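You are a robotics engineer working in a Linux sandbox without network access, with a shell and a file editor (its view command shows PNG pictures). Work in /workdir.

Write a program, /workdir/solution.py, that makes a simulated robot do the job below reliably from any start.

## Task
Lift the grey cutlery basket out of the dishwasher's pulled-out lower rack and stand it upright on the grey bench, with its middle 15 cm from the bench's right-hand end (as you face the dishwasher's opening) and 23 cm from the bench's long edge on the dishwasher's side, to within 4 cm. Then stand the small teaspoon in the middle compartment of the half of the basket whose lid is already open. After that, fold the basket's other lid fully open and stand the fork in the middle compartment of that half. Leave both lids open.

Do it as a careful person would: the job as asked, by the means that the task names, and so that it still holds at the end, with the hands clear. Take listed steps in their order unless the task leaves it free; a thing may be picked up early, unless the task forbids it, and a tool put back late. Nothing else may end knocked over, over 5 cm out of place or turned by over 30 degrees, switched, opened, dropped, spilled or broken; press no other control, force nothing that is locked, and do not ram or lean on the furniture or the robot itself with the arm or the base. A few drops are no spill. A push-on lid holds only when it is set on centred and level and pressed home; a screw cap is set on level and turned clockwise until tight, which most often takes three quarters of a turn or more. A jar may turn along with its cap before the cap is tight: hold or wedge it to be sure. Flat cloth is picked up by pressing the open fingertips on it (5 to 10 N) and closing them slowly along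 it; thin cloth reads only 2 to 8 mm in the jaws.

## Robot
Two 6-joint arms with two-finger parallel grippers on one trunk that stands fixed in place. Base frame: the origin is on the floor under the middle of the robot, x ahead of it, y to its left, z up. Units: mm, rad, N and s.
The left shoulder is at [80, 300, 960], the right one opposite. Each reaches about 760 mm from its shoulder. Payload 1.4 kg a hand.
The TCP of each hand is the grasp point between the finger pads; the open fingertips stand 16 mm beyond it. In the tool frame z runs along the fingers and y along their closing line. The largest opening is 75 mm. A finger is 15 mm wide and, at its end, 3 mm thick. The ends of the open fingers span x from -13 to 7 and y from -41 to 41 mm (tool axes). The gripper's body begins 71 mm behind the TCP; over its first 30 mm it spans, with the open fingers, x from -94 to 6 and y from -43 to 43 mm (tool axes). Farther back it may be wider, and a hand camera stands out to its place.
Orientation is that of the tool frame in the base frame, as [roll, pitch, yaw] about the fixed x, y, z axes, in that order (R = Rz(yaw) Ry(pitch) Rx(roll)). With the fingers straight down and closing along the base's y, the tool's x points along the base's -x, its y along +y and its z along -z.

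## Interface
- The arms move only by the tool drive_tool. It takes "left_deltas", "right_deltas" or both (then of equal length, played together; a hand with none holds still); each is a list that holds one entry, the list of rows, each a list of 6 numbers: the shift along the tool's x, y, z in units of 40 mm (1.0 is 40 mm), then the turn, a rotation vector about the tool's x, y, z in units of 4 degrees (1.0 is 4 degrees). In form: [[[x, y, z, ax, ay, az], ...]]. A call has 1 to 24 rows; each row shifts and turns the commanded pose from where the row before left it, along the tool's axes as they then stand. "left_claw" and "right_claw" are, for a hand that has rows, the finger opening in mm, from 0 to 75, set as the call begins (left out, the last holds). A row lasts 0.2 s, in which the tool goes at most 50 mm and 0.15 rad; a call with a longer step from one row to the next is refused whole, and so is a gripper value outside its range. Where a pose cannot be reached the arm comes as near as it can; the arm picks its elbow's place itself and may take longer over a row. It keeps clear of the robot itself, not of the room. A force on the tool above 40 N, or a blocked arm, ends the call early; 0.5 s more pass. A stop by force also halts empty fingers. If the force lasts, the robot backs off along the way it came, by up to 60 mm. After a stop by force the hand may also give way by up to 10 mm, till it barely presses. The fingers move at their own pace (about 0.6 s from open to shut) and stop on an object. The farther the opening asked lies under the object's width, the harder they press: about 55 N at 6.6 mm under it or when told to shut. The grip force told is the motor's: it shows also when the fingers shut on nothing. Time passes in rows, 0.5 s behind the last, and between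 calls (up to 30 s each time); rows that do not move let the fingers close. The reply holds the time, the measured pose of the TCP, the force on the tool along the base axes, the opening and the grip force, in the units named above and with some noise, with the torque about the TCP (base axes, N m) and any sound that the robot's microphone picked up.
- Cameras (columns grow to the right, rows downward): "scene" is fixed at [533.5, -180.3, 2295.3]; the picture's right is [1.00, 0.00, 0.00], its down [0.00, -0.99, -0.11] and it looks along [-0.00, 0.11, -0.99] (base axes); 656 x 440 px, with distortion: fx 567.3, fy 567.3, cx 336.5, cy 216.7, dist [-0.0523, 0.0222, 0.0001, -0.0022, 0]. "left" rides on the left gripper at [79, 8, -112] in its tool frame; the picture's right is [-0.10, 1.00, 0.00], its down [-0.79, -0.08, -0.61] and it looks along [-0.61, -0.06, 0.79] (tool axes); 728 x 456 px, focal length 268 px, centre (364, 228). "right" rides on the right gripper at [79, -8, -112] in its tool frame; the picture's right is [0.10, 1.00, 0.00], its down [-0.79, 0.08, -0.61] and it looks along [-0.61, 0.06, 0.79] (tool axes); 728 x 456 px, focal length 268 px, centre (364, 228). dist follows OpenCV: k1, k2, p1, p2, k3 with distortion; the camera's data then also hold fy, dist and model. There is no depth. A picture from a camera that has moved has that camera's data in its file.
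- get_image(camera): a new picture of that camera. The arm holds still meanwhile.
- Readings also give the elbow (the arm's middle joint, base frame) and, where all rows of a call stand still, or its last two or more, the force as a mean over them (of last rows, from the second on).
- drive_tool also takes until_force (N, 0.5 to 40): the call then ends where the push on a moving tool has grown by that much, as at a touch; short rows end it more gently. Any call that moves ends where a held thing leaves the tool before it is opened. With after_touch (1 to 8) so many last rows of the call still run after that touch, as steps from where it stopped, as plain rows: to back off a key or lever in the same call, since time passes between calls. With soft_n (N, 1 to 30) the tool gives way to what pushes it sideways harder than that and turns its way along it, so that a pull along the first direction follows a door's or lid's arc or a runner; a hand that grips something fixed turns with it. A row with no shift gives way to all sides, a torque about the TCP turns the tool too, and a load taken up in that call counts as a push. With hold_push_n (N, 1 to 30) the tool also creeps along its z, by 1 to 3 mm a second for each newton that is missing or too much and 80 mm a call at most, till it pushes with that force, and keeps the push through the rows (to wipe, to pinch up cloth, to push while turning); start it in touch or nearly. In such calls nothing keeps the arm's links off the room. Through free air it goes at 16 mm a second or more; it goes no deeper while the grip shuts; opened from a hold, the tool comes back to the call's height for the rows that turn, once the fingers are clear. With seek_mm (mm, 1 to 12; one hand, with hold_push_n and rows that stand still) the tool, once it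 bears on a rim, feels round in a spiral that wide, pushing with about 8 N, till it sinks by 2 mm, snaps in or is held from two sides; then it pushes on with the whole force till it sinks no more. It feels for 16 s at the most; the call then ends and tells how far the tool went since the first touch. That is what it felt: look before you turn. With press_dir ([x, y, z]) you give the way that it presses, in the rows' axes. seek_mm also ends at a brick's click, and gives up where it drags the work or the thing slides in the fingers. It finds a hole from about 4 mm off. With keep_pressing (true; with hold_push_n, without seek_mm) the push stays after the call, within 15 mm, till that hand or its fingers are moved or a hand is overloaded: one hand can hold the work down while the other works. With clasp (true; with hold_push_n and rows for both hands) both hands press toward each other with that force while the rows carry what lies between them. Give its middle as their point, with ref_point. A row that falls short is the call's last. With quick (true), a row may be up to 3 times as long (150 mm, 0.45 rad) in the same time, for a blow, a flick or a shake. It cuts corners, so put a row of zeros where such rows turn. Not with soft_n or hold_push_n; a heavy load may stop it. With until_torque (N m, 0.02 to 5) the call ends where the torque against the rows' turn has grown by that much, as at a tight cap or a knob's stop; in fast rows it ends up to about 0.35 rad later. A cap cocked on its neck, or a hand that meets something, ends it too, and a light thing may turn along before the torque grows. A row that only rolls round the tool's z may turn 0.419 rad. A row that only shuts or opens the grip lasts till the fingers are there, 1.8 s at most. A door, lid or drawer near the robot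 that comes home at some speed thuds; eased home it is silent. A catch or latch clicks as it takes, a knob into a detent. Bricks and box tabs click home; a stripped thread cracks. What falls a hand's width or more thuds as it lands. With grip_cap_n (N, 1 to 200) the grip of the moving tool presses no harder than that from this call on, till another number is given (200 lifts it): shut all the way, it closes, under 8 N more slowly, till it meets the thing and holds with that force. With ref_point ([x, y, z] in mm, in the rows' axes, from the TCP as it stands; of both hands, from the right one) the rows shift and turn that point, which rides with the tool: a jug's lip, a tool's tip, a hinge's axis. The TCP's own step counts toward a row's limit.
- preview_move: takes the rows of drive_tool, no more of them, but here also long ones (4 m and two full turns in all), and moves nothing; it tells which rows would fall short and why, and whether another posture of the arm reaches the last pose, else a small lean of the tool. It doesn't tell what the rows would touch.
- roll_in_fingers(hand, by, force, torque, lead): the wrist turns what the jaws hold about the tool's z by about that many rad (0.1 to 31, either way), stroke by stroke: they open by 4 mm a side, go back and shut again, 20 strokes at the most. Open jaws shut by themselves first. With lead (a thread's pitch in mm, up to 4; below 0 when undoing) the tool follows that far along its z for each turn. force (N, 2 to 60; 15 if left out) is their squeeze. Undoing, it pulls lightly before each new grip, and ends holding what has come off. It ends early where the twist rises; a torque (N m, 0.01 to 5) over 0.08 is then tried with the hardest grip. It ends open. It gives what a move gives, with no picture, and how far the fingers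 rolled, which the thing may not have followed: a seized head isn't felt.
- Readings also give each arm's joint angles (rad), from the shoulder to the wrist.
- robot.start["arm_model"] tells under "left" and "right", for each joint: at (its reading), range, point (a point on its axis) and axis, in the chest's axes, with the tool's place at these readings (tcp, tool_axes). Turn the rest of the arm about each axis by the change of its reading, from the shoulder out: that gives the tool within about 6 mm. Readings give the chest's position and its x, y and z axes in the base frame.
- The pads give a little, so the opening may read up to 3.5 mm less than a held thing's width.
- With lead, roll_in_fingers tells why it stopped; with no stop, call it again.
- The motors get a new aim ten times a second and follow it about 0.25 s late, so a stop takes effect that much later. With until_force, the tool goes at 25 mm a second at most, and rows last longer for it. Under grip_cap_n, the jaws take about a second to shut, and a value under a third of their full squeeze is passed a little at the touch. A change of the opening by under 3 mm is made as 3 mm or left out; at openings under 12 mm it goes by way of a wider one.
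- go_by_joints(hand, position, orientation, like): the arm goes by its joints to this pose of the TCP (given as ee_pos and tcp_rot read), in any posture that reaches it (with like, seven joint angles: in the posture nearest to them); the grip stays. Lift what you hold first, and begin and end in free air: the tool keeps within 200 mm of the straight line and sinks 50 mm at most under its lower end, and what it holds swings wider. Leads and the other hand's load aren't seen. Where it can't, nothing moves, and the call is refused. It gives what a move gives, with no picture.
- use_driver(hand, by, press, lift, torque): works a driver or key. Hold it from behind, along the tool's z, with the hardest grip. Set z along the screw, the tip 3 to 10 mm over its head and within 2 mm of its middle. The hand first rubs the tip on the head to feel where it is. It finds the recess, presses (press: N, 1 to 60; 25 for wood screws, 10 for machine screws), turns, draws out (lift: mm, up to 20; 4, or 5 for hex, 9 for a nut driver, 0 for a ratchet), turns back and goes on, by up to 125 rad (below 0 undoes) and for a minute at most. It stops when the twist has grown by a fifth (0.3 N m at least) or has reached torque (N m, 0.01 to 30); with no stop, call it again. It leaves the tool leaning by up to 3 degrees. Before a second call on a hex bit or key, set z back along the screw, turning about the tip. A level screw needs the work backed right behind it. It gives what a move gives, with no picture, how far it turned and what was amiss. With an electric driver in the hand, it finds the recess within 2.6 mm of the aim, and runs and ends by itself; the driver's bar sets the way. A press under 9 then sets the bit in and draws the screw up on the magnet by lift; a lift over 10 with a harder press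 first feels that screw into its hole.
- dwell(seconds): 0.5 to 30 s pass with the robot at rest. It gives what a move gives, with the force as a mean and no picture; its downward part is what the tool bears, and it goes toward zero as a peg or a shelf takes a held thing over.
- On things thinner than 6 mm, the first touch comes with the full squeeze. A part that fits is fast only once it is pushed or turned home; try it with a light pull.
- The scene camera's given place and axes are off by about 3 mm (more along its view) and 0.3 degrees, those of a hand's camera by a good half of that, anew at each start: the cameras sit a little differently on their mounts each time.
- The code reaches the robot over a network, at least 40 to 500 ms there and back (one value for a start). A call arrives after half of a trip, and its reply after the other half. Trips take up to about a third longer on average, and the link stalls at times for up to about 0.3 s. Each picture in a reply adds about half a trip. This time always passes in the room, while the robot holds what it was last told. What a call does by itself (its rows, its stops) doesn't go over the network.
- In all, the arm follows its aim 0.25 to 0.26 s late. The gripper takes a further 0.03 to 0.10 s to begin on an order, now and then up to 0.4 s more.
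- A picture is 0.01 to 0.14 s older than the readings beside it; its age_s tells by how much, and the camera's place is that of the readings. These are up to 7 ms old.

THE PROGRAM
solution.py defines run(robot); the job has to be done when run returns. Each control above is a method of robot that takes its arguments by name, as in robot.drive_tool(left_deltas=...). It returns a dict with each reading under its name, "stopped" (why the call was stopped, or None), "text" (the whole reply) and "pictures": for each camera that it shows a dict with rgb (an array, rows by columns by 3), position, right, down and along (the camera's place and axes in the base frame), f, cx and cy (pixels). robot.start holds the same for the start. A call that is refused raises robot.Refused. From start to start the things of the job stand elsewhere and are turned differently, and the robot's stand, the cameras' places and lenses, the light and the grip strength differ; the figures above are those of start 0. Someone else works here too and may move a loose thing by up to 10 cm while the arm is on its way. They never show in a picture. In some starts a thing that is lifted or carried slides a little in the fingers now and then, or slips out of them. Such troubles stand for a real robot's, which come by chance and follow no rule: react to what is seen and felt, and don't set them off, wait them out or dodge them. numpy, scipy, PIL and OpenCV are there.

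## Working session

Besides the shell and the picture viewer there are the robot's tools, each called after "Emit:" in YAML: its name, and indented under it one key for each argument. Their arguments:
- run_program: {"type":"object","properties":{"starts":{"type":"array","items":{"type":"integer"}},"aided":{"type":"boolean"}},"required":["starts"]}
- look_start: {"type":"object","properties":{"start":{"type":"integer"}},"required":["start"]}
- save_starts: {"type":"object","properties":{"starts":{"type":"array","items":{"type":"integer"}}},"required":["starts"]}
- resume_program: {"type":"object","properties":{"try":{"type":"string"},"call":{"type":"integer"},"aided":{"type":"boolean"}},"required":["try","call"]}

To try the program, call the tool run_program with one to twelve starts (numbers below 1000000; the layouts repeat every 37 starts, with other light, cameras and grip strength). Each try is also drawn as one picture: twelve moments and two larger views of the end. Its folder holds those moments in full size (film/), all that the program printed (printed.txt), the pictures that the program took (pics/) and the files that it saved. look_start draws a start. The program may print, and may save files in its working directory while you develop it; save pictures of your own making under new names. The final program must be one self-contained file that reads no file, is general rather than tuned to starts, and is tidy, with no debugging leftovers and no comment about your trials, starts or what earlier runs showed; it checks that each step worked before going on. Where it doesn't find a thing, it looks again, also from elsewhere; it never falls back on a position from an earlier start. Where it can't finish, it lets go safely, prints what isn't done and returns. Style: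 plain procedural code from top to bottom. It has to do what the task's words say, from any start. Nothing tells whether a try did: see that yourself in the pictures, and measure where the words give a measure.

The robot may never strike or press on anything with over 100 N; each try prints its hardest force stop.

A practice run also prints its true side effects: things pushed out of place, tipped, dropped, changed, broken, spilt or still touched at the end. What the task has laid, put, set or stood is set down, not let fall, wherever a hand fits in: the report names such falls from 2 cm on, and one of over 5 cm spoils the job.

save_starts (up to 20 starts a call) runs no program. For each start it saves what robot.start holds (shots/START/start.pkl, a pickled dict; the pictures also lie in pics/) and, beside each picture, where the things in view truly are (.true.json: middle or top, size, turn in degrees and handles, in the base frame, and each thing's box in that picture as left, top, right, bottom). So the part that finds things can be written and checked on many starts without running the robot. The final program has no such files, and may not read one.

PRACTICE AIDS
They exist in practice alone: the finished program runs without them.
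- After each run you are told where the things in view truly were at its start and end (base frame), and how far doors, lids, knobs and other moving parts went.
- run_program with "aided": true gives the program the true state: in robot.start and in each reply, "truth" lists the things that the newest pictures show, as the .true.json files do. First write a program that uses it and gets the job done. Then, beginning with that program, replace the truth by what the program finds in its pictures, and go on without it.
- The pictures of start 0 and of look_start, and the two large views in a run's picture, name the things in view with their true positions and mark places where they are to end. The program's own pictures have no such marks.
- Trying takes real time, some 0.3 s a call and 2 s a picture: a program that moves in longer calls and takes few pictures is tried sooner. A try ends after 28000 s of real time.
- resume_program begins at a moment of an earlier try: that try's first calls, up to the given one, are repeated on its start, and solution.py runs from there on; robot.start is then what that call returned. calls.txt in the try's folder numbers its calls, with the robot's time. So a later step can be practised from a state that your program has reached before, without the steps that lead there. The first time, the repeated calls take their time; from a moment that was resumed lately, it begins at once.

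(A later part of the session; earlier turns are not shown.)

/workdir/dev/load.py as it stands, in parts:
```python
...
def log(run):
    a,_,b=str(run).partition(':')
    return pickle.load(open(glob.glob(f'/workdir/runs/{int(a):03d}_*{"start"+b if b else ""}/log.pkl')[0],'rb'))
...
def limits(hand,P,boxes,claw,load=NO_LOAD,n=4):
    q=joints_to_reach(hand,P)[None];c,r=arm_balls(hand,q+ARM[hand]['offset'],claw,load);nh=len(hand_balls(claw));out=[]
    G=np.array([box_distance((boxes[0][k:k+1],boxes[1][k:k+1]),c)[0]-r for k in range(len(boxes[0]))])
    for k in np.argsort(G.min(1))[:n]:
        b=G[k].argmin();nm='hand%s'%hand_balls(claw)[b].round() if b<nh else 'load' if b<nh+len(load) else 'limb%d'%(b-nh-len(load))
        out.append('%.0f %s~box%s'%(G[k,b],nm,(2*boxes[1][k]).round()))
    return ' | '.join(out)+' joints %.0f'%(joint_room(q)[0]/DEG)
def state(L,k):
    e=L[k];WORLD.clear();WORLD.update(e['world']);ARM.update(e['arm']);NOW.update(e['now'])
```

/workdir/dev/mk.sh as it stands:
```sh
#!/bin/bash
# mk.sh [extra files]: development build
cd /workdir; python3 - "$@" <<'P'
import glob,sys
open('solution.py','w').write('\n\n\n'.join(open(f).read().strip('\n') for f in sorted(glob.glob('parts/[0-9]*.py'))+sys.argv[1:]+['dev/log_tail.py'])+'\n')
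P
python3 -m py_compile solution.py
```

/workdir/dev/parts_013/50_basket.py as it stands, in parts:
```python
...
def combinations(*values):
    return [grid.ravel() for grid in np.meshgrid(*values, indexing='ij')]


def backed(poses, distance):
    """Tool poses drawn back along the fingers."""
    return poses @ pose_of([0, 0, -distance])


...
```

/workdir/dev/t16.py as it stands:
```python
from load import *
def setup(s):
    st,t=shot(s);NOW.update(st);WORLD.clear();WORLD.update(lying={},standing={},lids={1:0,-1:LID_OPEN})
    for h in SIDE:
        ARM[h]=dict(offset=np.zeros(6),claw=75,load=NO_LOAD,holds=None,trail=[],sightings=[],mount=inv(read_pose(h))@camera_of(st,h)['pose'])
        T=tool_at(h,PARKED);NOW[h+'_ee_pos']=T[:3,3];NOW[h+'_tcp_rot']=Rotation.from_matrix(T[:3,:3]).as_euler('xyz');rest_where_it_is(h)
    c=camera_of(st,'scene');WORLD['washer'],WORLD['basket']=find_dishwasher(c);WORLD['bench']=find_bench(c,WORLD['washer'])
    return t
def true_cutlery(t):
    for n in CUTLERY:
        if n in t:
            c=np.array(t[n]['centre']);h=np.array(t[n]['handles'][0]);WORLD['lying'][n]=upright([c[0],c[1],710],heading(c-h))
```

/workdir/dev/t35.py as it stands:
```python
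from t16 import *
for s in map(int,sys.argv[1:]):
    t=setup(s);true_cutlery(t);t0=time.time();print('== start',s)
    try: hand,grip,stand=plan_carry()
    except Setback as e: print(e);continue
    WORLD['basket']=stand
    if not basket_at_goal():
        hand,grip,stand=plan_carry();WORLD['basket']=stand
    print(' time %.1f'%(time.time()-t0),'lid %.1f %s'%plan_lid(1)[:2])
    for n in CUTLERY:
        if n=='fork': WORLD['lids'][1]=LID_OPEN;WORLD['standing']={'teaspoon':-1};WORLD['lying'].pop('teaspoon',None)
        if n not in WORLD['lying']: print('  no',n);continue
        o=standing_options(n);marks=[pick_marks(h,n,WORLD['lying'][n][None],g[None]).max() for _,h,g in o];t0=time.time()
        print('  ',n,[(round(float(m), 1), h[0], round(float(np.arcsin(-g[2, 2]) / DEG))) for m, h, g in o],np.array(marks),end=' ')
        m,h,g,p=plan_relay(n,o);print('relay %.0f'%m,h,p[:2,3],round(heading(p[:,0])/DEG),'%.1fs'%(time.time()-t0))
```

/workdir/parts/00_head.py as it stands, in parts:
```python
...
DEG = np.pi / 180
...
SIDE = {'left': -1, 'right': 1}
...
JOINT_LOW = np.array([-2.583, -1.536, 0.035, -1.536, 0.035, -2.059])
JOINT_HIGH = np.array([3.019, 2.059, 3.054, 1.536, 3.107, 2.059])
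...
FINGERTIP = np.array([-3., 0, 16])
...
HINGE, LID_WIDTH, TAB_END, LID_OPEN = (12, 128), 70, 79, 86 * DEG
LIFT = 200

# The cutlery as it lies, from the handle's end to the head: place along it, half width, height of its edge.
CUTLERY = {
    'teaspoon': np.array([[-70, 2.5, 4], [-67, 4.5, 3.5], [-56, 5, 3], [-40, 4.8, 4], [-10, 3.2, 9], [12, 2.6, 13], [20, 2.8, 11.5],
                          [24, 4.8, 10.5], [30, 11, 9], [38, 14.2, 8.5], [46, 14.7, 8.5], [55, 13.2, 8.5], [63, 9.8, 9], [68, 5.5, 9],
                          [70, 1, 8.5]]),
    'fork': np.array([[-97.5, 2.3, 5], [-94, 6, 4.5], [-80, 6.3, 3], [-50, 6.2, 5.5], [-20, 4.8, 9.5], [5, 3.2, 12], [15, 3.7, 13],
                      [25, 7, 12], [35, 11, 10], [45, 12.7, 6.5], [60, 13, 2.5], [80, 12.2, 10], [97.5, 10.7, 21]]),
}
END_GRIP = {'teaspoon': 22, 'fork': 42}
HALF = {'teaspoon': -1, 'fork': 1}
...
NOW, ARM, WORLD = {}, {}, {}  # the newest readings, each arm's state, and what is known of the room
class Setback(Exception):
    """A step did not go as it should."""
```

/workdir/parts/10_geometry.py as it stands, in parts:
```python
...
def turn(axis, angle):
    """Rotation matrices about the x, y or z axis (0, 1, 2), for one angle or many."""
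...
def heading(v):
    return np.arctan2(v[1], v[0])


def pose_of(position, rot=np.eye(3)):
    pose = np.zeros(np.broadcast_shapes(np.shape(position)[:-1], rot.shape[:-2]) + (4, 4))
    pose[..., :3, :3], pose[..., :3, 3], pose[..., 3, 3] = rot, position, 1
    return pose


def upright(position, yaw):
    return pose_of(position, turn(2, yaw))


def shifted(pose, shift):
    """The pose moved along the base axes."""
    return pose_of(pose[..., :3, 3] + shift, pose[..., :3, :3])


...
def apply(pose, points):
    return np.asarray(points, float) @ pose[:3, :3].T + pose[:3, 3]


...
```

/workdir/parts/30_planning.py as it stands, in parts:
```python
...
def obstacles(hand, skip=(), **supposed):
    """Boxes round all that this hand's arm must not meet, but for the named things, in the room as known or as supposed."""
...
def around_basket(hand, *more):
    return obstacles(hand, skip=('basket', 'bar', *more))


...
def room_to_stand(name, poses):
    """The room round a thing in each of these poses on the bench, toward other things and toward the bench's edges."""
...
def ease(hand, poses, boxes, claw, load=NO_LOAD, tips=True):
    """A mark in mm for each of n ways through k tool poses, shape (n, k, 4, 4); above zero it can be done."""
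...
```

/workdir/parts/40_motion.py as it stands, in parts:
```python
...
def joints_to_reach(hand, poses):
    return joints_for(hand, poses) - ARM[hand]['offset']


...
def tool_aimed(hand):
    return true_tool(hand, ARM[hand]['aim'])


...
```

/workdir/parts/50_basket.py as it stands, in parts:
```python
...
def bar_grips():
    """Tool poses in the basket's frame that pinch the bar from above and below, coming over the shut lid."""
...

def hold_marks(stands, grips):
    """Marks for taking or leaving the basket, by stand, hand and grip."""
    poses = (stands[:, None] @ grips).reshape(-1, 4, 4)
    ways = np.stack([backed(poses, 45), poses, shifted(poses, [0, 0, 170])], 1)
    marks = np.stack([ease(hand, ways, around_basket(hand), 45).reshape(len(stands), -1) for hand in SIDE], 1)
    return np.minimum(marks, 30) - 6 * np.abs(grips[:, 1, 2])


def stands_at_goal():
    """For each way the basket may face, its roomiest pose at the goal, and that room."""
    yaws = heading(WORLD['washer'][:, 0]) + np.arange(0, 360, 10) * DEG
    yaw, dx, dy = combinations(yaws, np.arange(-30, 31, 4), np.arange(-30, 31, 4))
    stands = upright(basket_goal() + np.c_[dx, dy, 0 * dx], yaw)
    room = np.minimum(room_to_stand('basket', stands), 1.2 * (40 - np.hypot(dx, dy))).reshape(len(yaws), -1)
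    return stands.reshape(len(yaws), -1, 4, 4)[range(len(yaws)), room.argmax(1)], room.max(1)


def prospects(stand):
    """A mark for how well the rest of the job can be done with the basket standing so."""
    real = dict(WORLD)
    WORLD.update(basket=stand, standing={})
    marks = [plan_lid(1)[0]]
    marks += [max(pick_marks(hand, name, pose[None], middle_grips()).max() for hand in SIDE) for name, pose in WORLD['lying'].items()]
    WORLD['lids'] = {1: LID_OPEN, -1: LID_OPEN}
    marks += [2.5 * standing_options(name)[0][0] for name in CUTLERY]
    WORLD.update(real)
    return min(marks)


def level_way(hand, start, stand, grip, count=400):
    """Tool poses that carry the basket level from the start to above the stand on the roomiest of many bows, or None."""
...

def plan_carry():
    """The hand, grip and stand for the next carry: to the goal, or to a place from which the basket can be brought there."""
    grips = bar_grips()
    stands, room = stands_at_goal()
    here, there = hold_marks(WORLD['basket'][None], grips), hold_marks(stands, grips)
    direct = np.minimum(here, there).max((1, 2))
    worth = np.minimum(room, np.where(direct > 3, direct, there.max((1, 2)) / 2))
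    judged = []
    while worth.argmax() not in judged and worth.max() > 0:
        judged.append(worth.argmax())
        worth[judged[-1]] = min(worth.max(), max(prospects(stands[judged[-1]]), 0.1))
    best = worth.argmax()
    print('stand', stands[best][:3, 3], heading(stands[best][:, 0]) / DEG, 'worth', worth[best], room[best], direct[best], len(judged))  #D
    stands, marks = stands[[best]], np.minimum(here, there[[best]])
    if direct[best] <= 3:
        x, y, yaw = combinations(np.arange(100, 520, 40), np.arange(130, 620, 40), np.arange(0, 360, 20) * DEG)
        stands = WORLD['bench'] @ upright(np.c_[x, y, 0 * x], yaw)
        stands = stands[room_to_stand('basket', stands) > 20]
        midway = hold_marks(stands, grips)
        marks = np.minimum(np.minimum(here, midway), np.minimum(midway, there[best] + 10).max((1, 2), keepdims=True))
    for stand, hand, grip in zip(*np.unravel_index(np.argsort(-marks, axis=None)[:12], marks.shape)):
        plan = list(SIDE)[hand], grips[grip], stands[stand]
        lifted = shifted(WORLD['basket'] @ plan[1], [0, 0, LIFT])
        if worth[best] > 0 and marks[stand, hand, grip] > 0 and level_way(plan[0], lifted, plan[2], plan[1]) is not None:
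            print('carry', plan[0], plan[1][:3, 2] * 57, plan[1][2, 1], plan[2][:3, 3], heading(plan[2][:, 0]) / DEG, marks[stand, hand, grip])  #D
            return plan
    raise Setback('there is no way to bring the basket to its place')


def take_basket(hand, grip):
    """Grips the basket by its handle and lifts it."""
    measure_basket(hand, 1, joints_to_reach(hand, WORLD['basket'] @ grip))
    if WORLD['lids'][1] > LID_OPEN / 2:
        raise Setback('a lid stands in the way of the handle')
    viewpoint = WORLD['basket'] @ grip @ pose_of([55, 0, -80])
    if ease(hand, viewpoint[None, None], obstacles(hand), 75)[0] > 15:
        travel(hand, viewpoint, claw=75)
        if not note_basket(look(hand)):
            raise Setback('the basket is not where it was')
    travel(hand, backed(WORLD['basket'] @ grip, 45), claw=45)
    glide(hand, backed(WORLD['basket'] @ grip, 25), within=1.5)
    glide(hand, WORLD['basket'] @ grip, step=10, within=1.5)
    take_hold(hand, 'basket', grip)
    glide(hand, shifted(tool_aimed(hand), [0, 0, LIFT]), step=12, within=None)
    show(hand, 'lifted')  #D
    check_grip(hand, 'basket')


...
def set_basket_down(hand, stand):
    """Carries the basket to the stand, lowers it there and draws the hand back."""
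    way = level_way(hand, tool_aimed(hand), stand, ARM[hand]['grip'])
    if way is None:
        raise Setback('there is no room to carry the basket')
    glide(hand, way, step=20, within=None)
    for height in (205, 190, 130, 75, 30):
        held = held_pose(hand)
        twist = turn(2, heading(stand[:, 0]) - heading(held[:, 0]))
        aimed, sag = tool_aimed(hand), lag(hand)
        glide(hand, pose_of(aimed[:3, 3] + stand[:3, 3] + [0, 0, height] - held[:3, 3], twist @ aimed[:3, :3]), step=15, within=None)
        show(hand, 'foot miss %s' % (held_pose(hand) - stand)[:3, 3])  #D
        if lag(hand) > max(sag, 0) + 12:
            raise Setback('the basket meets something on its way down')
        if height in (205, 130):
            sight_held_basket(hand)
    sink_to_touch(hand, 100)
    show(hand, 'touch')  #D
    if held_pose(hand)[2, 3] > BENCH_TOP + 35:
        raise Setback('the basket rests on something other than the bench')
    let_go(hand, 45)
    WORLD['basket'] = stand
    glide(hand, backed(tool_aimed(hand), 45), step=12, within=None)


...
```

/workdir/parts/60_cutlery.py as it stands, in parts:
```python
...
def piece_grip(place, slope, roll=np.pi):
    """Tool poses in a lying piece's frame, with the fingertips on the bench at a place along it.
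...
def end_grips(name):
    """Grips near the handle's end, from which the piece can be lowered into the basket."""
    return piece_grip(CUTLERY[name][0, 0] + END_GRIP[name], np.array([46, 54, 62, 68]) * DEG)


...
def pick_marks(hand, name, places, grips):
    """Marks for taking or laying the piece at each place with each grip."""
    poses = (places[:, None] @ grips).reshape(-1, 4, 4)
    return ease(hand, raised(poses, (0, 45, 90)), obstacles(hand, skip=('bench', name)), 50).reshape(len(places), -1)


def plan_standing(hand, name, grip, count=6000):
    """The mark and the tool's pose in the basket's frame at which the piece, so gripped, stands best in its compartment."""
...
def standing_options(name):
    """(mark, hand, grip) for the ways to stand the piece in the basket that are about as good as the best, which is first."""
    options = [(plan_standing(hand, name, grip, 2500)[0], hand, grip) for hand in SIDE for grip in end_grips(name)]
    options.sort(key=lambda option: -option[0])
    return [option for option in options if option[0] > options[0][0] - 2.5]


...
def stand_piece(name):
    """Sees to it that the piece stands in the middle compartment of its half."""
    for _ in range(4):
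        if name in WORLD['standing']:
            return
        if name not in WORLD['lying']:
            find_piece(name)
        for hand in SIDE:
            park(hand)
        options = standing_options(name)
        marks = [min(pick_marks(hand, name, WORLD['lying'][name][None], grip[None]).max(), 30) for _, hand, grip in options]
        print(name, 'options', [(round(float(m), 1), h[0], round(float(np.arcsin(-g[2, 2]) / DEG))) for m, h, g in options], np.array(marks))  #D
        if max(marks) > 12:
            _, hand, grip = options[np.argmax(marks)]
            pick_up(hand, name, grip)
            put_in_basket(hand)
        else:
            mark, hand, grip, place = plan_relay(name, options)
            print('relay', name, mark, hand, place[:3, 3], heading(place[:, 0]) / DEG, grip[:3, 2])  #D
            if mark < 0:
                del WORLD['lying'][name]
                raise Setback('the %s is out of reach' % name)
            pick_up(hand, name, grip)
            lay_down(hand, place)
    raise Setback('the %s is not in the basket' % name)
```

```bash
cd /workdir; cat > dev/t36.py <<'P'
from t16 import *
for s in map(int,sys.argv[1:]):
    t=setup(s);true_cutlery(t);g=bar_grips();print(len(g),(np.arcsin(-g[:,1,2])/DEG).round(),g[:,2,1].round())
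    st,room=stands_at_goal();here=hold_marks(WORLD['basket'][None],g);there=hold_marks(st,g);print('here',here[0].round())
    for k in range(36):
        if room[k]>0:
            h,j=np.unravel_index(there[k].argmax(),there[k].shape);P=st[k]@g[j];hand=list(SIDE)[h]
            print(round(heading(st[k][:,0])/DEG%360),st[k][:2,3],'room %.0f direct %.0f there %.0f'%(room[k],np.minimum(here[0],there[k]).max(),there[k].max()),hand[0],j,limits(hand,P,around_basket(hand),45,n=2) if there[k].max()>-50 else '')
P
python3 dev/t36.py 0
```

```text
29 [-25. -25. -20. -20. -15. -15. -10. -10.  -5.  -5.  -0.  -0.   5.   5.  10.  10.  15.  15.  20.  20.  25.  25.  30.  35.  40.  45.  50.  55.  60.] [ 1. -1.  1. -1.  1. -1.  1. -1.  1. -1.  1. -1.  1. -1.  1. -1.  1. -1.  1. -1.  1. -1. -1. -1. -1. -1. -1. -1. -1.]
here [[-208. -208. -207. -207. -207. -207. -206. -206. -206. -206. -205. -205. -206. -206. -206. -206. -207. -207. -207. -207. -208. -208. -208. -209. -209. -209. -210.
  -210. -210.]
 [   2. -208.   13. -207.   25. -207.   29.   29.   29.   29.   30.   30.   29.   29.   29.   29.   28.   28.   28.   28.   27.   27.   27.   27.   26.   26.   25.
    25.   25.]]
345 [332.6 -49. ] room 45 direct -205 there -205 l 10 
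355 [328.6 -41. ] room 38 direct -205 there -205 l 10 
5 [320.6 -45. ] room 30 direct -205 there -193 l 28 
15 [316.6 -37. ] room 23 direct -205 there 2 l 28 92 hand[-91.  45. -55.   2.]~box[550. 610.  45.] | 93 hand[-84. -34. -73.  12.]~box[520. 508. 130.] joints 10
25 [316.6 -29. ] room 17 direct -205 there 8 l 27 91 hand[  87.    0. -114.   22.]~box[242. 864.  63.] | 99 hand[-91.  45. -55.   2.]~box[550. 610.  45.] joints 7
35 [320.6 -21. ] room 12 direct -205 there 9 l 25 94 hand[  87.    0. -114.   22.]~box[242. 864.  63.] | 97 hand[-91.  45. -55.   2.]~box[550. 610.  45.] joints 7
45 [324.6 -17. ] room 10 direct -205 there 9 l 23 95 hand[-91.  45. -55.   2.]~box[550. 610.  45.] | 97 hand[  87.    0. -114.   22.]~box[242. 864.  63.] joints 7
55 [328.6 -17. ] room 10 direct -205 there 9 l 21 91 hand[-91.  45. -55.   2.]~box[550. 610.  45.] | 97 hand[-91.  24. -55.   2.]~box[520. 508. 130.] joints 8
65 [328.6 -21. ] room 14 direct -205 there 12 l 17 90 hand[-91.  45. -55.   2.]~box[550. 610.  45.] | 96 hand[-91.  24. -55.   2.]~box[520. 508. 130.] joints 8
75 [332.6 -29. ] room 23 direct -205 there 17 l 13 85 hand[-91.  45. -55.   2.]~box[550. 610.  45.] | 89 hand[-91.  24. -55.   2.]~box[520. 508. 130.] joints 9
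85 [320.6 -33. ] room 22 direct -205 there 15 l 9 94 hand[  87.    0. -114.   22.]~box[242. 864.  63.] | 94 hand[-91.  45. -55.   2.]~box[550. 610.  45.] joints 8
95 [316.6 -33. ] room 18 direct -205 there 12 l 5 91 hand[  87.    0. -114.   22.]~box[242. 864.  63.] | 98 hand[-91.  45. -55.   2.]~box[550. 610.  45.] joints 7
105 [320.6 -21. ] room 12 direct -153 there 11 l 1 94 hand[  87.    0. -114.   22.]~box[242. 864.  63.] | 97 hand[-91.  45. -55.   2.]~box[550. 610.  45.] joints 7
115 [324.6 -17. ] room 10 direct -8 there -8 r 28 25 limb2~box[242. 864.  63.] | 47 limb3~box[  80.   80. 1144.] joints 5
125 [328.6 -17. ] room 10 direct -5 there -5 r 26 25 limb2~box[242. 864.  63.] | 48 limb3~box[  80.   80. 1144.] joints 5
135 [328.6 -21. ] room 14 direct -4 there -4 r 24 25 limb2~box[242. 864.  63.] | 50 limb3~box[  80.   80. 1144.] joints 4
145 [332.6 -29. ] room 22 direct -2 there -2 r 22 25 limb2~box[242. 864.  63.] | 53 limb3~box[  80.   80. 1144.] joints 3
155 [332.6 -37. ] room 33 direct -6 there 14 l 18 25 limb2~box[242. 864.  63.] | 41 limb3~box[  80.   80. 1144.] joints 8
165 [332.6 -49. ] room 45 direct -11 there 14 l 14 25 limb2~box[242. 864.  63.] | 37 limb3~box[  80.   80. 1144.] joints 10
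175 [328.6 -41. ] room 38 direct -6 there 12 l 10 25 limb2~box[242. 864.  63.] | 38 limb3~box[  80.   80. 1144.] joints 9
185 [320.6 -45. ] room 30 direct -10 there 7 l 8 25 limb2~box[242. 864.  63.] | 31 limb3~box[  80.   80. 1144.] joints 10
195 [316.6 -37. ] room 23 direct -31 there 4 l 4 25 limb2~box[242. 864.  63.] | 31 limb3~box[  80.   80. 1144.] joints 10
205 [316.6 -29. ] room 17 direct -53 there 3 l 0 25 limb2~box[242. 864.  63.] | 33 limb3~box[  80.   80. 1144.] joints 9
215 [320.6 -21. ] room 12 direct -69 there -35 r 1 25 limb2~box[242. 864.  63.] | 47 limb2~box[  80.   80. 1144.] joints -5
225 [324.6 -17. ] room 10 direct -50 there -50 r 27 
235 [328.6 -17. ] room 10 direct -39 there -39 r 20 68 hand[  87.    0. -114.   22.]~box[242. 864.  63.] | 80 hand[-84. -34. -73.  12.]~box[520. 508. 130.] joints -5
245 [328.6 -21. ] room 14 direct -14 there -14 r 20 59 limb0~box[520. 508. 130.] | 72 hand[-84. -34. -73.  12.]~box[550. 610.  45.] joints 0
255 [332.6 -29. ] room 23 direct -1 there -1 r 18 41 limb0~box[520. 508. 130.] | 64 hand[-84. -34. -73.  12.]~box[550. 610.  45.] joints 3
265 [320.6 -33. ] room 22 direct -6 there -6 r 14 51 limb0~box[520. 508. 130.] | 72 hand[-84. -34. -73.  12.]~box[550. 610.  45.] joints 1
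275 [316.6 -33. ] room 18 direct -7 there -7 r 10 54 limb0~box[520. 508. 130.] | 75 hand[-84. -34. -73.  12.]~box[550. 610.  45.] joints 0
285 [320.6 -21. ] room 12 direct -5 there -5 r 6 54 limb0~box[520. 508. 130.] | 74 hand[-84. -34. -73.  12.]~box[550. 610.  45.] joints 2
295 [324.6 -17. ] room 10 direct -3 there -3 r 2 51 limb0~box[520. 508. 130.] | 72 hand[-84. -34. -73.  12.]~box[550. 610.  45.] joints 3
305 [328.6 -17. ] room 10 direct -10 there -10 r 0 35 limb0~box[520. 508. 130.] | 66 hand[-84. -34. -73.  12.]~box[550. 610.  45.] joints 6
315 [328.6 -21. ] room 14 direct -205 there -200 r 1 
325 [332.6 -29. ] room 22 direct -205 there -205 l 10 
335 [332.6 -37. ] room 33 direct -205 there -205 l 10 
```

```bash
cd /workdir; cat > dev/t37.py <<'P'
from load import *
for r in ('12:1','12:3','12:8','12:14','12:17','12:26','13'):
    st,L=log(r)
    k=[i for i,e in enumerate(L) if 'let_go' in e['where']][0]
    state(L,k);T=tool_aimed('right');print(r,'pitch',round(-np.arcsin(T[2,2])/DEG,1),'yaw',round(heading(T[:,2])/DEG),T[:3,3],'q',ARM['right']['aim']/DEG,'off',ARM['right']['offset']/DEG,'bias',ARM['right']['bias']/DEG)
print(JOINT_LOW/DEG,JOINT_HIGH/DEG)
P
python3 dev/t37.py
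```

```text
Traceback (most recent call last):
  File "/workdir/dev/t37.py", line 4, in <module>
    k=[i for i,e in enumerate(L) if 'let_go' in e['where']][0]
      ~~~~~~~~~~~~~~~~~~~~~~~~~~~~~~~~~~~~~~~~~~~~~~~~~~~~~^^^
IndexError: list index out of range
```

```bash
cd /workdir; cat > dev/t37.py <<'P'
from load import *
for r in ('12:1','12:3','12:8','12:14','12:17','12:26','13'):
    st,L=log(r)
    k=[i for i,e in enumerate(L) if 'let_go' in e['where']]
    if not k: print(r,len(L),set(e['where'][1] for e in L if len(e['where'])>1));continue
    state(L,k[0]);T=tool_aimed('right');print(r,'pitch',round(-np.arcsin(T[2,2])/DEG,1),'yaw',round(heading(T[:,2])/DEG),T[:3,3],'q',ARM['right']['aim']/DEG,'off',ARM['right']['offset']/DEG,'bias',ARM['right']['bias']/DEG)
print(JOINT_LOW/DEG,JOINT_HIGH/DEG)
P
python3 dev/t37.py
```

```text
12:1 25 {'travel', 'look_from_above', 'look'}
12:3 24 {'travel', 'look_from_above', 'look'}
12:8 27 {'travel', 'look_from_above', 'look'}
12:14 25 {'travel', 'look_from_above', 'look'}
12:17 24 {'travel', 'look_from_above', 'look'}
12:26 26 {'travel', 'look_from_above', 'look'}
13 pitch 6.0 yaw 80 [321.1 -23.7 920.4] q [ 20.9  25.3 150.8 -78.9  30.7  80. ] off [ 0.1  3.  -3.4  4.9  0.6  0.1] bias [-0.   0.2 -0.1  0.3  0.2  0. ]
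[-148.  -88.    2.  -88.    2. -118.] [173. 118. 175.  88. 178. 118.]
```

```bash
cd /workdir; python3 - <<'P'
s=open('parts/50_basket.py').read()
a=s.index('def hold_marks');b=s.index('def stands_at_goal')
s=s[:a]+'''def leaning(stands, lean):
    return stands @ pose_of([0, 0, 0], turn(1, -lean))


def hold_marks(stands, grips, leans=LEANS):
    """Marks for holding the basket where it stands, by stand, hand, grip and how far it leans away from the hand."""
    poses = (leaning(stands[:, None, None], leans) @ grips[:, None]).reshape(-1, 4, 4)
    ways = np.stack([backed(poses, 45), poses, shifted(poses, [0, 0, 170])], 1)
    marks = np.stack([ease(hand, ways, around_basket(hand), 45).reshape(len(stands), len(grips), -1) for hand in SIDE], 1)
    return np.minimum(marks, 30) - 6 * np.abs(grips[:, None, 1, 2]) - 60 * leans


'''+s[b:]
a=s.index('def plan_carry');b=s.index('def take_basket')
s=s[:a]+'''def plan_carry():
    """The hand, grip and stand for the next carry: to the goal, or to a place from which the basket can be brought there."""
    grips = bar_grips()
    stands, room = stands_at_goal()
    here, there = hold_marks(WORLD['basket'][None], grips, LEANS[:1]), hold_marks(stands, grips)
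    direct = np.minimum(here, there).max((1, 2, 3))
    worth = np.minimum(room, np.where(direct > 0, direct + 10, there.max((1, 2, 3)) / 3))
    judged = []
    while worth.argmax() not in judged and worth.max() > 0:
        judged.append(worth.argmax())
        worth[judged[-1]] = min(worth.max(), max(prospects(stands[judged[-1]]), 0.1))
    best = worth.argmax()
    print('stand', stands[best][:3, 3], heading(stands[best][:, 0]) / DEG, 'worth', worth[best], room[best], direct[best], len(judged))  #D
    stands, marks = stands[[best]], np.minimum(here, there[[best]])
    if direct[best] <= 0:
        x, y, yaw = combinations(np.arange(100, 520, 40), np.arange(130, 620, 40), np.arange(0, 360, 20) * DEG)
        stands = WORLD['bench'] @ upright(np.c_[x, y, 0 * x], yaw)
        stands = stands[room_to_stand('basket', stands) > 20]
        midway = hold_marks(stands, grips)
        onward = np.minimum(midway[..., :1], there[best] + 10).max((1, 2, 3), keepdims=True)
        marks = np.minimum(np.minimum(here, midway), onward)
    for place in zip(*np.unravel_index(np.argsort(-marks, axis=None)[:12], marks.shape)):
        hand, grip, stand = list(SIDE)[place[1]], grips[place[2]], leaning(stands[place[0]], LEANS[place[3]])
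        lifted = shifted(WORLD['basket'] @ grip, [0, 0, LIFT])
        if worth[best] > 0 and marks[place] > 0 and level_way(hand, lifted, stand, grip) is not None:
            print('carry', hand, grip[:3, 2] * 57, grip[2, 1], LEANS[place[3]] / DEG, stand[:3, 3], heading(stand[:, 0]) / DEG, marks[place])  #D
            return hand, grip, stand
    raise Setback('there is no way to bring the basket to its place')


'''+s[b:]
s=s.replace("    WORLD['basket'] = stand\n","    WORLD['basket'] = upright(stand[:3, 3], heading(stand[:, 0]))\n")
open('parts/50_basket.py','w').write(s)
s=open('parts/00_head.py').read()
s=s.replace("LIFT = 200\n","LIFT, LEANS = 200, np.array([0, 3, 6, 8]) * DEG\n")
open('parts/00_head.py','w').write(s)
s=open('dev/t35.py').read()
s=s.replace("WORLD['basket']=stand","WORLD['basket']=upright(stand[:3,3],heading(stand[:,0]))")
open('dev/t35.py','w').write(s)
P
timeout 550 python3 dev/t35.py 0 5 12 27 22
```

```text
== start 0
stand [332.6 -29.  710. ] -104.9 worth 20.132003784179688 22.60809326171875 25.816518280408626 8
carry right [-56.1  -9.9   0. ] 1.0 3.0 [332.6 -29.  710. ] -104.9 25.816518280408626
 time 16.8 lid 28.1 right
   teaspoon [(11.9, 'l', 46), (11.2, 'l', 54)] [43.6 38.6] relay 57 left [444.  263.2] -100 0.4s
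   fork [(13.3, 'r', 46), (13.3, 'r', 54), (13.3, 'r', 62), (12.6, 'r', 68)] [-195.  -193.1 -192.1 -191.8] relay 11 left [404.2 183.1] 0 0.1s
== start 5
stand [330.7 -68.6 710. ] -105.0 worth 25.217681884765625 25.217681884765625 23.716814692820414 6
carry right [-57.   0.   0.] 1.0 6.0 [330.7 -68.6 710. ] -105.0 23.716814692820414
 time 13.2 lid 37.6 right
   teaspoon [(11.9, 'l', 46), (11.2, 'l', 54)] [-205.2 -205.2] relay 32 left [519.3 263.1] -80 0.1s
   fork [(13.3, 'r', 46), (13.3, 'r', 54), (12.6, 'r', 62), (12.6, 'r', 68)] [-205.2 -205.2 -205.2 -205.2] relay -4 left [319.3 223.4] 120 0.1s
== start 12
stand [378.7 -82.8 710. ] -104.9 worth 21.491133558750573 21.491133558750573 26.858407346410207 5
carry right [-57.   0.   0.] 1.0 3.0 [378.7 -82.8 710. ] -104.9 26.858407346410207
 time 11.1 lid 29.9 right
   teaspoon [(11.9, 'l', 46), (11.2, 'l', 54)] [-20. -46.] relay 40 left [490.3 165.4] -100 0.1s
   fork [(12.6, 'r', 46), (12.6, 'r', 54), (12.6, 'r', 62), (12.6, 'r', 68)] [-205.2 -205.2 -205.2 -205.2] relay -86 left [410.3 125.3] -20 0.1s
== start 27
stand [389.3 -31.8 710. ] -105.0 worth 24.954986572265625 24.954986572265625 26.858407346410207 6
carry right [-57.   0.   0.] 1.0 3.0 [389.3 -31.8 710. ] -105.0 26.858407346410207
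 time 12.6 lid 42.3 right
   teaspoon [(11.8, 'l', 46), (11.2, 'l', 54), (9.4, 'l', 68)] [-55.8 -51.1 -51. ] relay 46 left [576.7 260.6] -80 0.1s
   fork [(13.3, 'r', 46), (13.3, 'r', 54), (13.3, 'r', 62), (12.6, 'r', 68), (11.9, 'l', 46), (11.9, 'l', 54), (11.9, 'l', 62), (11.9, 'l', 68)] [ -0.6 -20.   -2.4  -1.3 -43.6 -50.2 -59.5 -67.5] relay 65 left [376.8 220.2] -100 0.4s
== start 22
stand [ 264.4 -283.4  710. ] 170.2 worth -0.3555807743797879 4.161407470703125 -7.055967679171907 0
there is no way to bring the basket to its place
```

```bash
cd /workdir; cat > dev/t38.py <<'P'
from t16 import *
for s,p in ((0,(332.6,-29)),(5,(330.7,-68.6)),(12,(378.7,-82.8))):
    t=setup(s);true_cutlery(t);WORLD['basket']=upright([*p,710],255*DEG);WORLD['lids'][1]=LID_OPEN;WORLD['standing']={'teaspoon':-1};WORLD['lying'].pop('teaspoon',None)
    name='fork'
    x, y, yaw = combinations(np.arange(60, 520, 20), np.arange(60, 700, 20), np.arange(0, 360, 10) * DEG)
    places = WORLD['bench'] @ upright(np.c_[x, y, 0 * x], yaw);rm=room_to_stand(name, places);places=places[rm>15];rm=rm[rm>15]
    G=piece_grip(CUTLERY[name][0, 0] + END_GRIP[name], np.array([46, 54, 62, 68,76,84]) * DEG)
    M=pick_marks('right',name,places,G)
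    print('start',s)
    for j in range(len(G)):
        for k in np.argsort(-np.minimum(M[:,j],rm))[:2]:
            P=places[k]@G[j];print(' ',j,round(M[k,j]),round(rm[k]),places[k][:2,3],round(heading(places[k][:,0])/DEG),joints_to_reach('right',P)/DEG,limits('right',P,obstacles('right',('bench',name)),50,n=2))
    for eg in (20,30,42):
        print('  left',eg,[round(float(plan_standing('left',name,piece_grip(CUTLERY[name][0, 0] + eg, np.array(sl*DEG)),6000)[0]),1) for sl in (35,46,54,62,70,80,90)])
P
python3 dev/t38.py
```

```text
start 0
  0 14 84 [424.1 223.1] 0 [  73.7   89.4   31.5   44.   131.8 -112.2] 14 limb2~box[242. 864.  63.] | 40 limb3~box[20. 13. 79.] joints 6
  0 12 64 [424.1 203.1] 0 [  73.1   80.6   50.1   33.5  131.6 -113. ] 13 limb2~box[242. 864.  63.] | 46 limb6~box[20. 13. 79.] joints 5
  1 19 17 [404.2 163.1] -10 [ 73.1  79.6  46.6  48.7 125.7 -98.7] 19 hand[ -44.    0. -165.   31.]~box[242. 864.  63.] | 44 hand[  4.  48. -55.   2.]~box[100. 120.  50.] joints 19
  1 16 29 [404.2 163.1] 0 [  72.2   68.3   71.3   27.8  124.  -111.7] 16 hand[ -44.    0. -165.   31.]~box[242. 864.  63.] | 28 hand[ -6.  34. -73.  12.]~box[100. 120.  50.] joints 6
  2 19 17 [404.2 163.1] -10 [  71.    78.2   45.4   51.7  117.6 -100.2] 37 hand[ -44.    0. -165.   31.]~box[242. 864.  63.] | 42 hand[  4.  48. -55.   2.]~box[100. 120.  50.] joints 18
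  2 17 48 [404.2 183.1] 0 [  70.9   72.5   57.5   40.1  116.3 -111.5] 34 hand[ -44.    0. -165.   31.]~box[242. 864.  63.] | 45 hand[ -6.  34. -73.  12.]~box[100. 120.  50.] joints 6
  3 19 41 [384.2 163.1] 0 [  70.7   66.4   67.3   38.6  110.7 -110.8] 26 hand[ -6.  34. -73.  12.]~box[100. 120.  50.] | 31 hand[ -44.    0. -165.   31.]~box[242. 864.  63.] joints 7
  3 20 17 [404.2 163.1] -10 [  69.4   77.9   43.1   54.6  111.6 -101.5] 41 hand[ -6.  34. -73.  12.]~box[100. 120.  50.] | 48 limb6~box[20. 13. 79.] joints 16
  4 15 58 [344.2 143. ] 0 [  71.9   60.3   76.8   38.5  103.3 -108.7] 17 hand[-20.  48. -55.   2.]~box[  5. 226. 128.] | 17 hand[-20.  48. -55.   2.]~box[162.  85.  90.] joints 9
  4 14 30 [384.2 143.1] -10 [  68.2   69.6   57.4   50.1  103.7 -102.3] 19 hand[ -6.  34. -73.  12.]~box[100. 120.  50.] | 39 hand[-45.  48. -55.   2.]~box[162.  85.  90.] joints 16
  5 15 30 [384.2 143.1] -10 [  65.5   70.7   52.8   55.    95.8 -104.6] 18 hand[ -6.  34. -73.  12.]~box[100. 120.  50.] | 38 hand[-70.  48. -55.   2.]~box[162.  85.  90.] joints 13
  5 14 58 [364.2 163. ] 0 [  67.8   67.8   58.8   51.1   95.5 -112.4] 25 hand[ -6.  34. -73.  12.]~box[100. 120.  50.] | 36 hand[-70.  48. -55.   2.]~box[162.  85.  90.] joints 6
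  left 20 [11.7, 11.1, 11.5, 10.5, 10.1, 7.4, 3.4]
  left 30 [11.1, 11.1, 11.5, 10.1, 8.2, 7.4, 3.4]
  left 42 [11.3, 11.5, 10.1, 9.8, 4.1, 7.4, 3.3]
start 5
  0 37 35 [459.1 143.2] -10 [  68.3   79.6   52.    37.5  132.9 -105.9] 48 limb2~box[242. 864.  63.] | 48 limb5~box[20. 13. 79.] joints 12
  0 32 52 [439.2 163.2] -10 [  71.2   85.1   40.1   46.5  133.4 -102.1] 32 limb2~box[242. 864.  63.] | 41 limb3~box[20. 13. 79.] joints 16
  1 41 52 [439.2 163.2] -10 [  69.5   83.4   38.7   50.4  125.3 -102.8] 41 limb3~box[20. 13. 79.] | 43 limb3~box[20. 55. 20.] joints 15
  1 36 35 [459.1 143.2] -10 [  66.6   78.1   50.1   42.4  124.9 -106.3] 51 limb5~box[20. 55. 20.] | 51 limb5~box[20. 13. 79.] joints 12
  2 33 35 [459.1 143.2] -10 [  64.7   77.8   46.3   47.9  116.9 -107.1] 48 limb5~box[20. 55. 20.] | 50 limb5~box[20. 13. 79.] joints 11
  2 40 32 [439.1 143.2] -10 [  66.7   75.3   51.4   46.3  117.2 -104.9] 61 limb6~box[20. 55. 20.] | 62 limb6~box[20. 13. 79.] joints 13
  3 37 32 [439.1 143.2] -10 [  65.    75.5   48.2   50.3  111.2 -106. ] 58 limb5~box[20. 55. 20.] | 61 limb5~box[20. 13. 79.] joints 12
  3 34 32 [419.1 143.2] -10 [  67.    73.1   53.2   48.6  111.4 -103.8] 64 hand[ -6.  34. -73.  12.]~box[100. 120.  50.] | 68 hand[ -44.    0. -165.   31.]~box[242. 864.  63.] joints 14
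  4 38 32 [419.1 143.2] -10 [  64.6   74.    48.4   53.9  103.5 -105.7] 64 limb5~box[20. 55. 20.] | 64 hand[-32.  34. -73.  12.]~box[100. 120.  50.] joints 12
  4 30 32 [439.1 143.2] -10 [  62.6   77.3   41.6   56.9  103.4 -107.7] 47 limb3~box[20. 55. 20.] | 51 limb3~box[20. 13. 79.] joints 10
  5 37 38 [399.1 143.3] -10 [  64.    73.1   48.    57.3   95.8 -105.9] 60 hand[-20.  48. -55.   2.]~box[100. 120.  50.] | 67 limb6~box[20. 55. 20.] joints 12
  5 35 39 [379.1 103.3] -30 [ 64.6  72.3  49.6  58.6  96.  -85.3] 39 hand[  4.  48. -55.   2.]~box[100. 120.  50.] | 62 hand[-84.  34. -73.  12.]~box[242. 864.  63.] joints 25
  left 20 [11.1, 11.1, 11.1, 10.1, 10.1, 0.8, -1.0]
  left 30 [10.9, 11.1, 9.7, 10.1, 6.1, 0.8, -0.0]
  left 42 [10.8, 7.9, 10.1, 8.1, 3.7, 2.1, -0.2]
start 12
  0 41 46 [450.3 145.3] -10 [  69.3   79.2   52.7   37.9  133.  -104.8] 41 limb2~box[242. 864.  63.] | 64 limb3~box[  80.   80. 1144.] joints 13
  0 38 65 [450.3 165.3] -10 [  70.1   86.8   36.4   47.2  133.2 -103.8] 41 limb8~box[242. 864.  63.] | 62 limb3~box[  80.   80. 1144.] joints 12
  1 44 42 [430.3 125.3] -10 [  68.9   70.8   65.6   35.5  125.2 -103.8] 45 hand[ -44.    0. -165.   31.]~box[242. 864.  63.] | 61 hand[  4.  48. -55.   2.]~box[100. 120.  50.] joints 14
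  1 39 56 [430.3 145.3] -10 [  69.7   75.8   54.7   42.   125.3 -102.8] 45 hand[ -44.    0. -165.   31.]~box[242. 864.  63.] | 61 limb3~box[  80.   80. 1144.] joints 15
  2 45 51 [410.4  85.3] -30 [ 67.4  79.   43.6  61.3 117.8 -81.7] 51 hand[  87.    0. -114.   22.]~box[100. 120.  50.] | 63 hand[  4.  48. -55.   2.]~box[162.  85.  90.] joints 20
  2 40 42 [430.3 125.3] -10 [  66.8   69.5   63.7   39.8  117.2 -105. ] 56 hand[  4.  48. -55.   2.]~box[100. 120.  50.] | 63 hand[ -44.    0. -165.   31.]~box[242. 864.  63.] joints 13
  3 44 51 [410.4  85.3] -30 [ 65.7  76.   47.2  59.1 111.9 -83.9] 46 hand[  87.    0. -114.   22.]~box[100. 120.  50.] | 61 hand[  4.  48. -55.   2.]~box[162.  85.  90.] joints 23
  3 39 56 [430.3 145.3] -10 [  66.    74.8   49.6   49.9  111.3 -105.2] 72 limb4~box[96. 96. 69.] | 73 hand[  4.  48. -55.   2.]~box[100. 120.  50.] joints 13
  4 45 54 [410.4 105.3] -20 [ 64.2  70.1  56.2  52.1 103.9 -96.1] 48 hand[  4.  48. -55.   2.]~box[100. 120.  50.] | 65 hand[  4.  48. -55.   2.]~box[162.  85.  90.] joints 22
  4 41 64 [390.4 105.2] -10 [  65.8   61.5   74.2   40.8  103.6 -104.7] 46 hand[  4.  48. -55.   2.]~box[100. 120.  50.] | 47 hand[-20.  48. -55.   2.]~box[162.  85.  90.] joints 13
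  5 46 69 [390.4 105.2] -20 [ 63.5  67.5  59.4  52.4  96.  -96.7] 50 hand[  4.  48. -55.   2.]~box[100. 120.  50.] | 59 hand[  4.  48. -55.   2.]~box[162.  85.  90.] joints 21
  5 40 44 [370.4 105.2] -10 [  65.2   60.4   74.1   44.    95.8 -105. ] 44 hand[  4.  48. -55.   2.]~box[  5. 226. 128.] | 44 hand[  4.  48. -55.   2.]~box[162.  85.  90.] joints 13
  left 20 [10.3, 10.8, 11.1, 10.7, 10.8, 10.0, 3.1]
  left 30 [10.3, 11.1, 10.3, 10.8, 10.9, 8.2, 1.4]
  left 42 [8.2, 9.4, 9.8, 10.9, 10.9, 8.3, 1.4]
```

```bash
cd /workdir; python3 - <<'P'
s=open('parts/60_cutlery.py').read()
s=s.replace('''    return piece_grip(CUTLERY[name][0, 0] + END_GRIP[name], np.array([46, 54, 62, 68]) * DEG)
''','''    place, slope, roll = combinations(END_GRIPS[name], np.array([48, 56, 64, 74]) * DEG, [np.pi, 0])
    return piece_grip(CUTLERY[name][0, 0] + place, slope, roll)
''')
s=s.replace("if option[0] > options[0][0] - 2.5]","if option[0] > min(options[0][0] - 1.5, 9)]")
s=s.replace("[(round(float(m), 1), h[0], round(float(np.arcsin(-g[2, 2]) / DEG))) for m, h, g in options]","' '.join('%.0f%s%.0f/%.0f%s' % (m, h[0], np.arcsin(-g[2, 2]) / DEG, apply(g, FINGERTIP)[0], 'u' if g[2, 0] < 0 else '') for m, h, g in options)")
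s=s.replace("            _, hand, grip = options[np.argmax(marks)]\n","            _, hand, grip = options[np.argmax([mark + 2 * option[0] * (mark > 12) for mark, option in zip(marks, options)])]\n")
open('parts/60_cutlery.py','w').write(s)
s=open('parts/00_head.py').read()
s=s.replace("END_GRIP = {'teaspoon': 22, 'fork': 42}","END_GRIPS = {'teaspoon': [22], 'fork': [26, 42]}")
open('parts/00_head.py','w').write(s)
s=open('dev/t35.py').read()
s=s.replace("[(round(float(m), 1), h[0], round(float(np.arcsin(-g[2, 2]) / DEG))) for m, h, g in o],np.array(marks)","' '.join('%.0f%s%.0f/%.0f%s' % (m, h[0], np.arcsin(-g[2, 2]) / DEG, apply(g, FINGERTIP)[0], 'u' if g[2, 0] < 0 else '') for m, h, g in o),'direct %.0f'%max(marks)")
open('dev/t35.py','w').write(s)
P
(timeout 550 python3 dev/t35.py 0 5 12 27 > /tmp/a.txt &  timeout 550 python3 dev/t35.py 1 2 3 6 > /tmp/b.txt; wait; cat /tmp/a.txt /tmp/b.txt)
```

```text
== start 0
stand [332.6 -29.  710. ] -104.9 worth 20.132003784179688 22.60809326171875 25.816518280408626 8
carry right [-56.1  -9.9   0. ] 1.0 3.0 [332.6 -29.  710. ] -104.9 25.816518280408626
 time 104.9 lid 28.1 right
   teaspoon 12l48/-48 11l56/-48 10l64/-48 direct 44 relay 75 left [444.  263.2] -100 1.1s
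   fork 13r48/-72 13r56/-72 13r64/-72 13r48/-56 13r56/-56 13r64/-56 13r74/-56 13r74/-72 11r48/-72u 11r56/-72u 11r64/-72u 11r74/-72u 11r48/-56u 11r56/-56u 11r64/-56u 11r74/-56u 10l48/-72 10l56/-72 10l64/-72 direct -33 relay 20 left [324. 303.] -80 1.7s
== start 5
stand [330.7 -68.6 710. ] -105.0 worth 25.217681884765625 25.217681884765625 23.716814692820414 6
carry right [-57.   0.   0.] 1.0 6.0 [330.7 -68.6 710. ] -105.0 23.716814692820414
 time 71.7 lid 37.6 right
   teaspoon 12l48/-48 11l56/-48 10l64/-48 direct -205 relay 32 left [519.3 263.1] -80 0.5s
   fork 13r48/-56 13r56/-56 13r48/-72 13r56/-72 13r64/-72 13r64/-56 13r74/-56 13r74/-72 12r56/-56u 12r64/-56u 12r64/-72u 12r48/-56u 12r56/-72u 11r48/-72u 11r74/-72u 11r74/-56u 10l56/-72 direct -22 relay 48 left [319.3 263.4] -100 1.0s
== start 12
stand [378.7 -82.8 710. ] -104.9 worth 21.491133558750573 21.491133558750573 26.858407346410207 5
carry right [-57.   0.   0.] 1.0 3.0 [378.7 -82.8 710. ] -104.9 26.858407346410207
 time 75.3 lid 29.9 right
   teaspoon 12l48/-48 11l56/-48 10l64/-48 direct -10 relay 29 left [450.3 165.3] -120 0.4s
   fork 13r48/-72 13r56/-72 13r64/-72 13r48/-56 13r56/-56 13r64/-56 13r74/-56 13r74/-72 12r74/-72u 12r56/-56u 12r64/-56u 12r64/-72u 12r48/-56u 12r56/-72u 11r48/-72u 10l64/-72 direct 21 relay 85 left [330.1 245.1] -120 0.8s
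== start 27
stand [389.3 -31.8 710. ] -105.0 worth 24.954986572265625 24.954986572265625 26.858407346410207 6
carry right [-57.   0.   0.] 1.0 3.0 [389.3 -31.8 710. ] -105.0 26.858407346410207
 time 74.8 lid 42.3 right
   teaspoon 12l48/-48 11l56/-48 10l64/-48 direct -50 relay 46 left [576.7 260.6] -80 0.3s
   fork 13r56/-72 13r64/-72 13r48/-56 13r56/-56 13r64/-56 13r48/-72 13r74/-56 13r74/-72 12l48/-72 12l48/-72u 12l56/-72 12l64/-72 12l74/-72 12l48/-56 12l56/-56 12l64/-56 12l74/-56 11r48/-72u 11r56/-72u 11r64/-72u 11r74/-72u 11r48/-56u 11r56/-56u 11r64/-56u 11r74/-56u direct -3 relay 65 left [376.8 220.2] -100 1.5s
== start 1
stand [323.9 -32.4 710. ] -104.60000000000002 worth 21.491133558750573 21.491133558750573 23.716814692820414 7
carry right [-57.   0.   0.] 1.0 6.0 [323.9 -32.4 710. ] -104.60000000000002 23.716814692820414
 time 92.4 lid 37.8 right
   teaspoon 12l48/-48 11l56/-48 10l64/-48 direct -205 relay 35 left [514.7 296.3] -80 0.6s
   fork 13r48/-72 13r56/-72 13r64/-72 13r48/-56 13r56/-56 13r64/-56 13r74/-56 13r74/-72 11r48/-72u 11r56/-72u 11r64/-72u 11r74/-72u 11r48/-56u 11r56/-56u 11r64/-56u 11r74/-56u 10l48/-72 10l56/-72 direct -54 relay 45 left [314.7 295.6] -100 0.9s
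== start 2
stand [336.8 -33.7 710. ] -105.19999999999997 worth 22.1787109375 22.1787109375 25.816518280408626 6
carry right [-56.1  -9.9   0. ] 1.0 3.0 [336.8 -33.7 710. ] -105.19999999999997 25.816518280408626
 time 68.7 lid 37.8 right
   teaspoon 12l48/-48 11l56/-48 10l64/-48 direct -115 relay 29 left [489.8 217.8] -100 0.5s
   fork 13r48/-72 13r56/-72 13r64/-72 13r48/-56 13r56/-56 13r64/-56 13r74/-56 13r74/-72 11r48/-72u 11r56/-72u 11r64/-72u 11r74/-72u 11r48/-56u 11r56/-56u 11r64/-56u 11r74/-56u 10l48/-72 10l56/-72 10l64/-72 direct -37 relay 35 left [289.9 258.5] -100 1.4s
== start 3
stand [330.  -41.9 710. ] -104.80000000000001 worth 23.6141357421875 23.6141357421875 25.816518280408626 6
carry right [-56.1  -9.9   0. ] 1.0 3.0 [330.  -41.9 710. ] -104.80000000000001 25.816518280408626
 time 89.7 lid 37.8 right
   teaspoon 12l48/-48 11l56/-48 10l64/-48 direct 54 relay 53 left [361.3 330.2] -120 1.4s
   fork 13r48/-72 13r56/-72 13r64/-72 13r48/-56 13r56/-56 13r64/-56 13r74/-56 13r74/-72 11r48/-72u 11r56/-72u 11r64/-72u 11r74/-72u 11r48/-56u 11r56/-56u 11r64/-56u 11r74/-56u 10l48/-72 10l56/-72 direct 59 relay 39 left [281.4 290.1] -120 0.8s
== start 6
stand [324.6 -81.  710. ] -104.9 worth 24.151746190112732 24.151746190112732 23.716814692820414 6
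carry right [-57.   0.   0.] 1.0 6.0 [324.6 -81.  710. ] -104.9 23.716814692820414
 time 75.1 lid 37.6 right
   teaspoon 12l48/-48 11l56/-48 10l64/-48 direct -4 relay 36 left [397.2 218.9] -120 0.8s
   fork 13r48/-72 13r56/-72 13r64/-72 13r48/-56 13r56/-56 13r64/-56 13r74/-56 13r74/-72 12r74/-72u 12r56/-56u 12r64/-56u 12r64/-72u 12r48/-56u 12r56/-72u 11r48/-72u 10l56/-72 direct -20 relay 28 left [277.2 219.1] -100 0.4s
```

```bash
cd /workdir; python3 - <<'P'
s=open('parts/50_basket.py').read()
s=s.replace("""    marks += [2.5 * standing_options(name)[0][0] for name in CUTLERY]
""","""    marks += [2.5 * max(plan_standing(hand, name, end_grips(name)[0], 2000)[0] for hand in SIDE) for name in CUTLERY]
""")
open('parts/50_basket.py','w').write(s)
P
export OMP_NUM_THREADS=1 OPENBLAS_NUM_THREADS=1; timeout 550 python3 dev/t35.py 0 | cut -c1-150; dev/mk.sh
```

```text
== start 0
stand [332.6 -29.  710. ] -104.9 worth 20.132003784179688 22.60809326171875 25.816518280408626 8
carry right [-56.1  -9.9   0. ] 1.0 3.0 [332.6 -29.  710. ] -104.9 25.816518280408626
 time 3.9 lid 28.1 right
   teaspoon 12l48/-48 11l56/-48 10l64/-48 direct 44 relay 75 left [444.  263.2] -100 0.3s
   fork 13r48/-72 13r56/-72 13r64/-72 13r48/-56 13r56/-56 13r64/-56 13r74/-56 13r74/-72 11r48/-72u 11r56/-72u 11r64/-72u 11r74/-72u 11r48/-56u 11r56/-
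```

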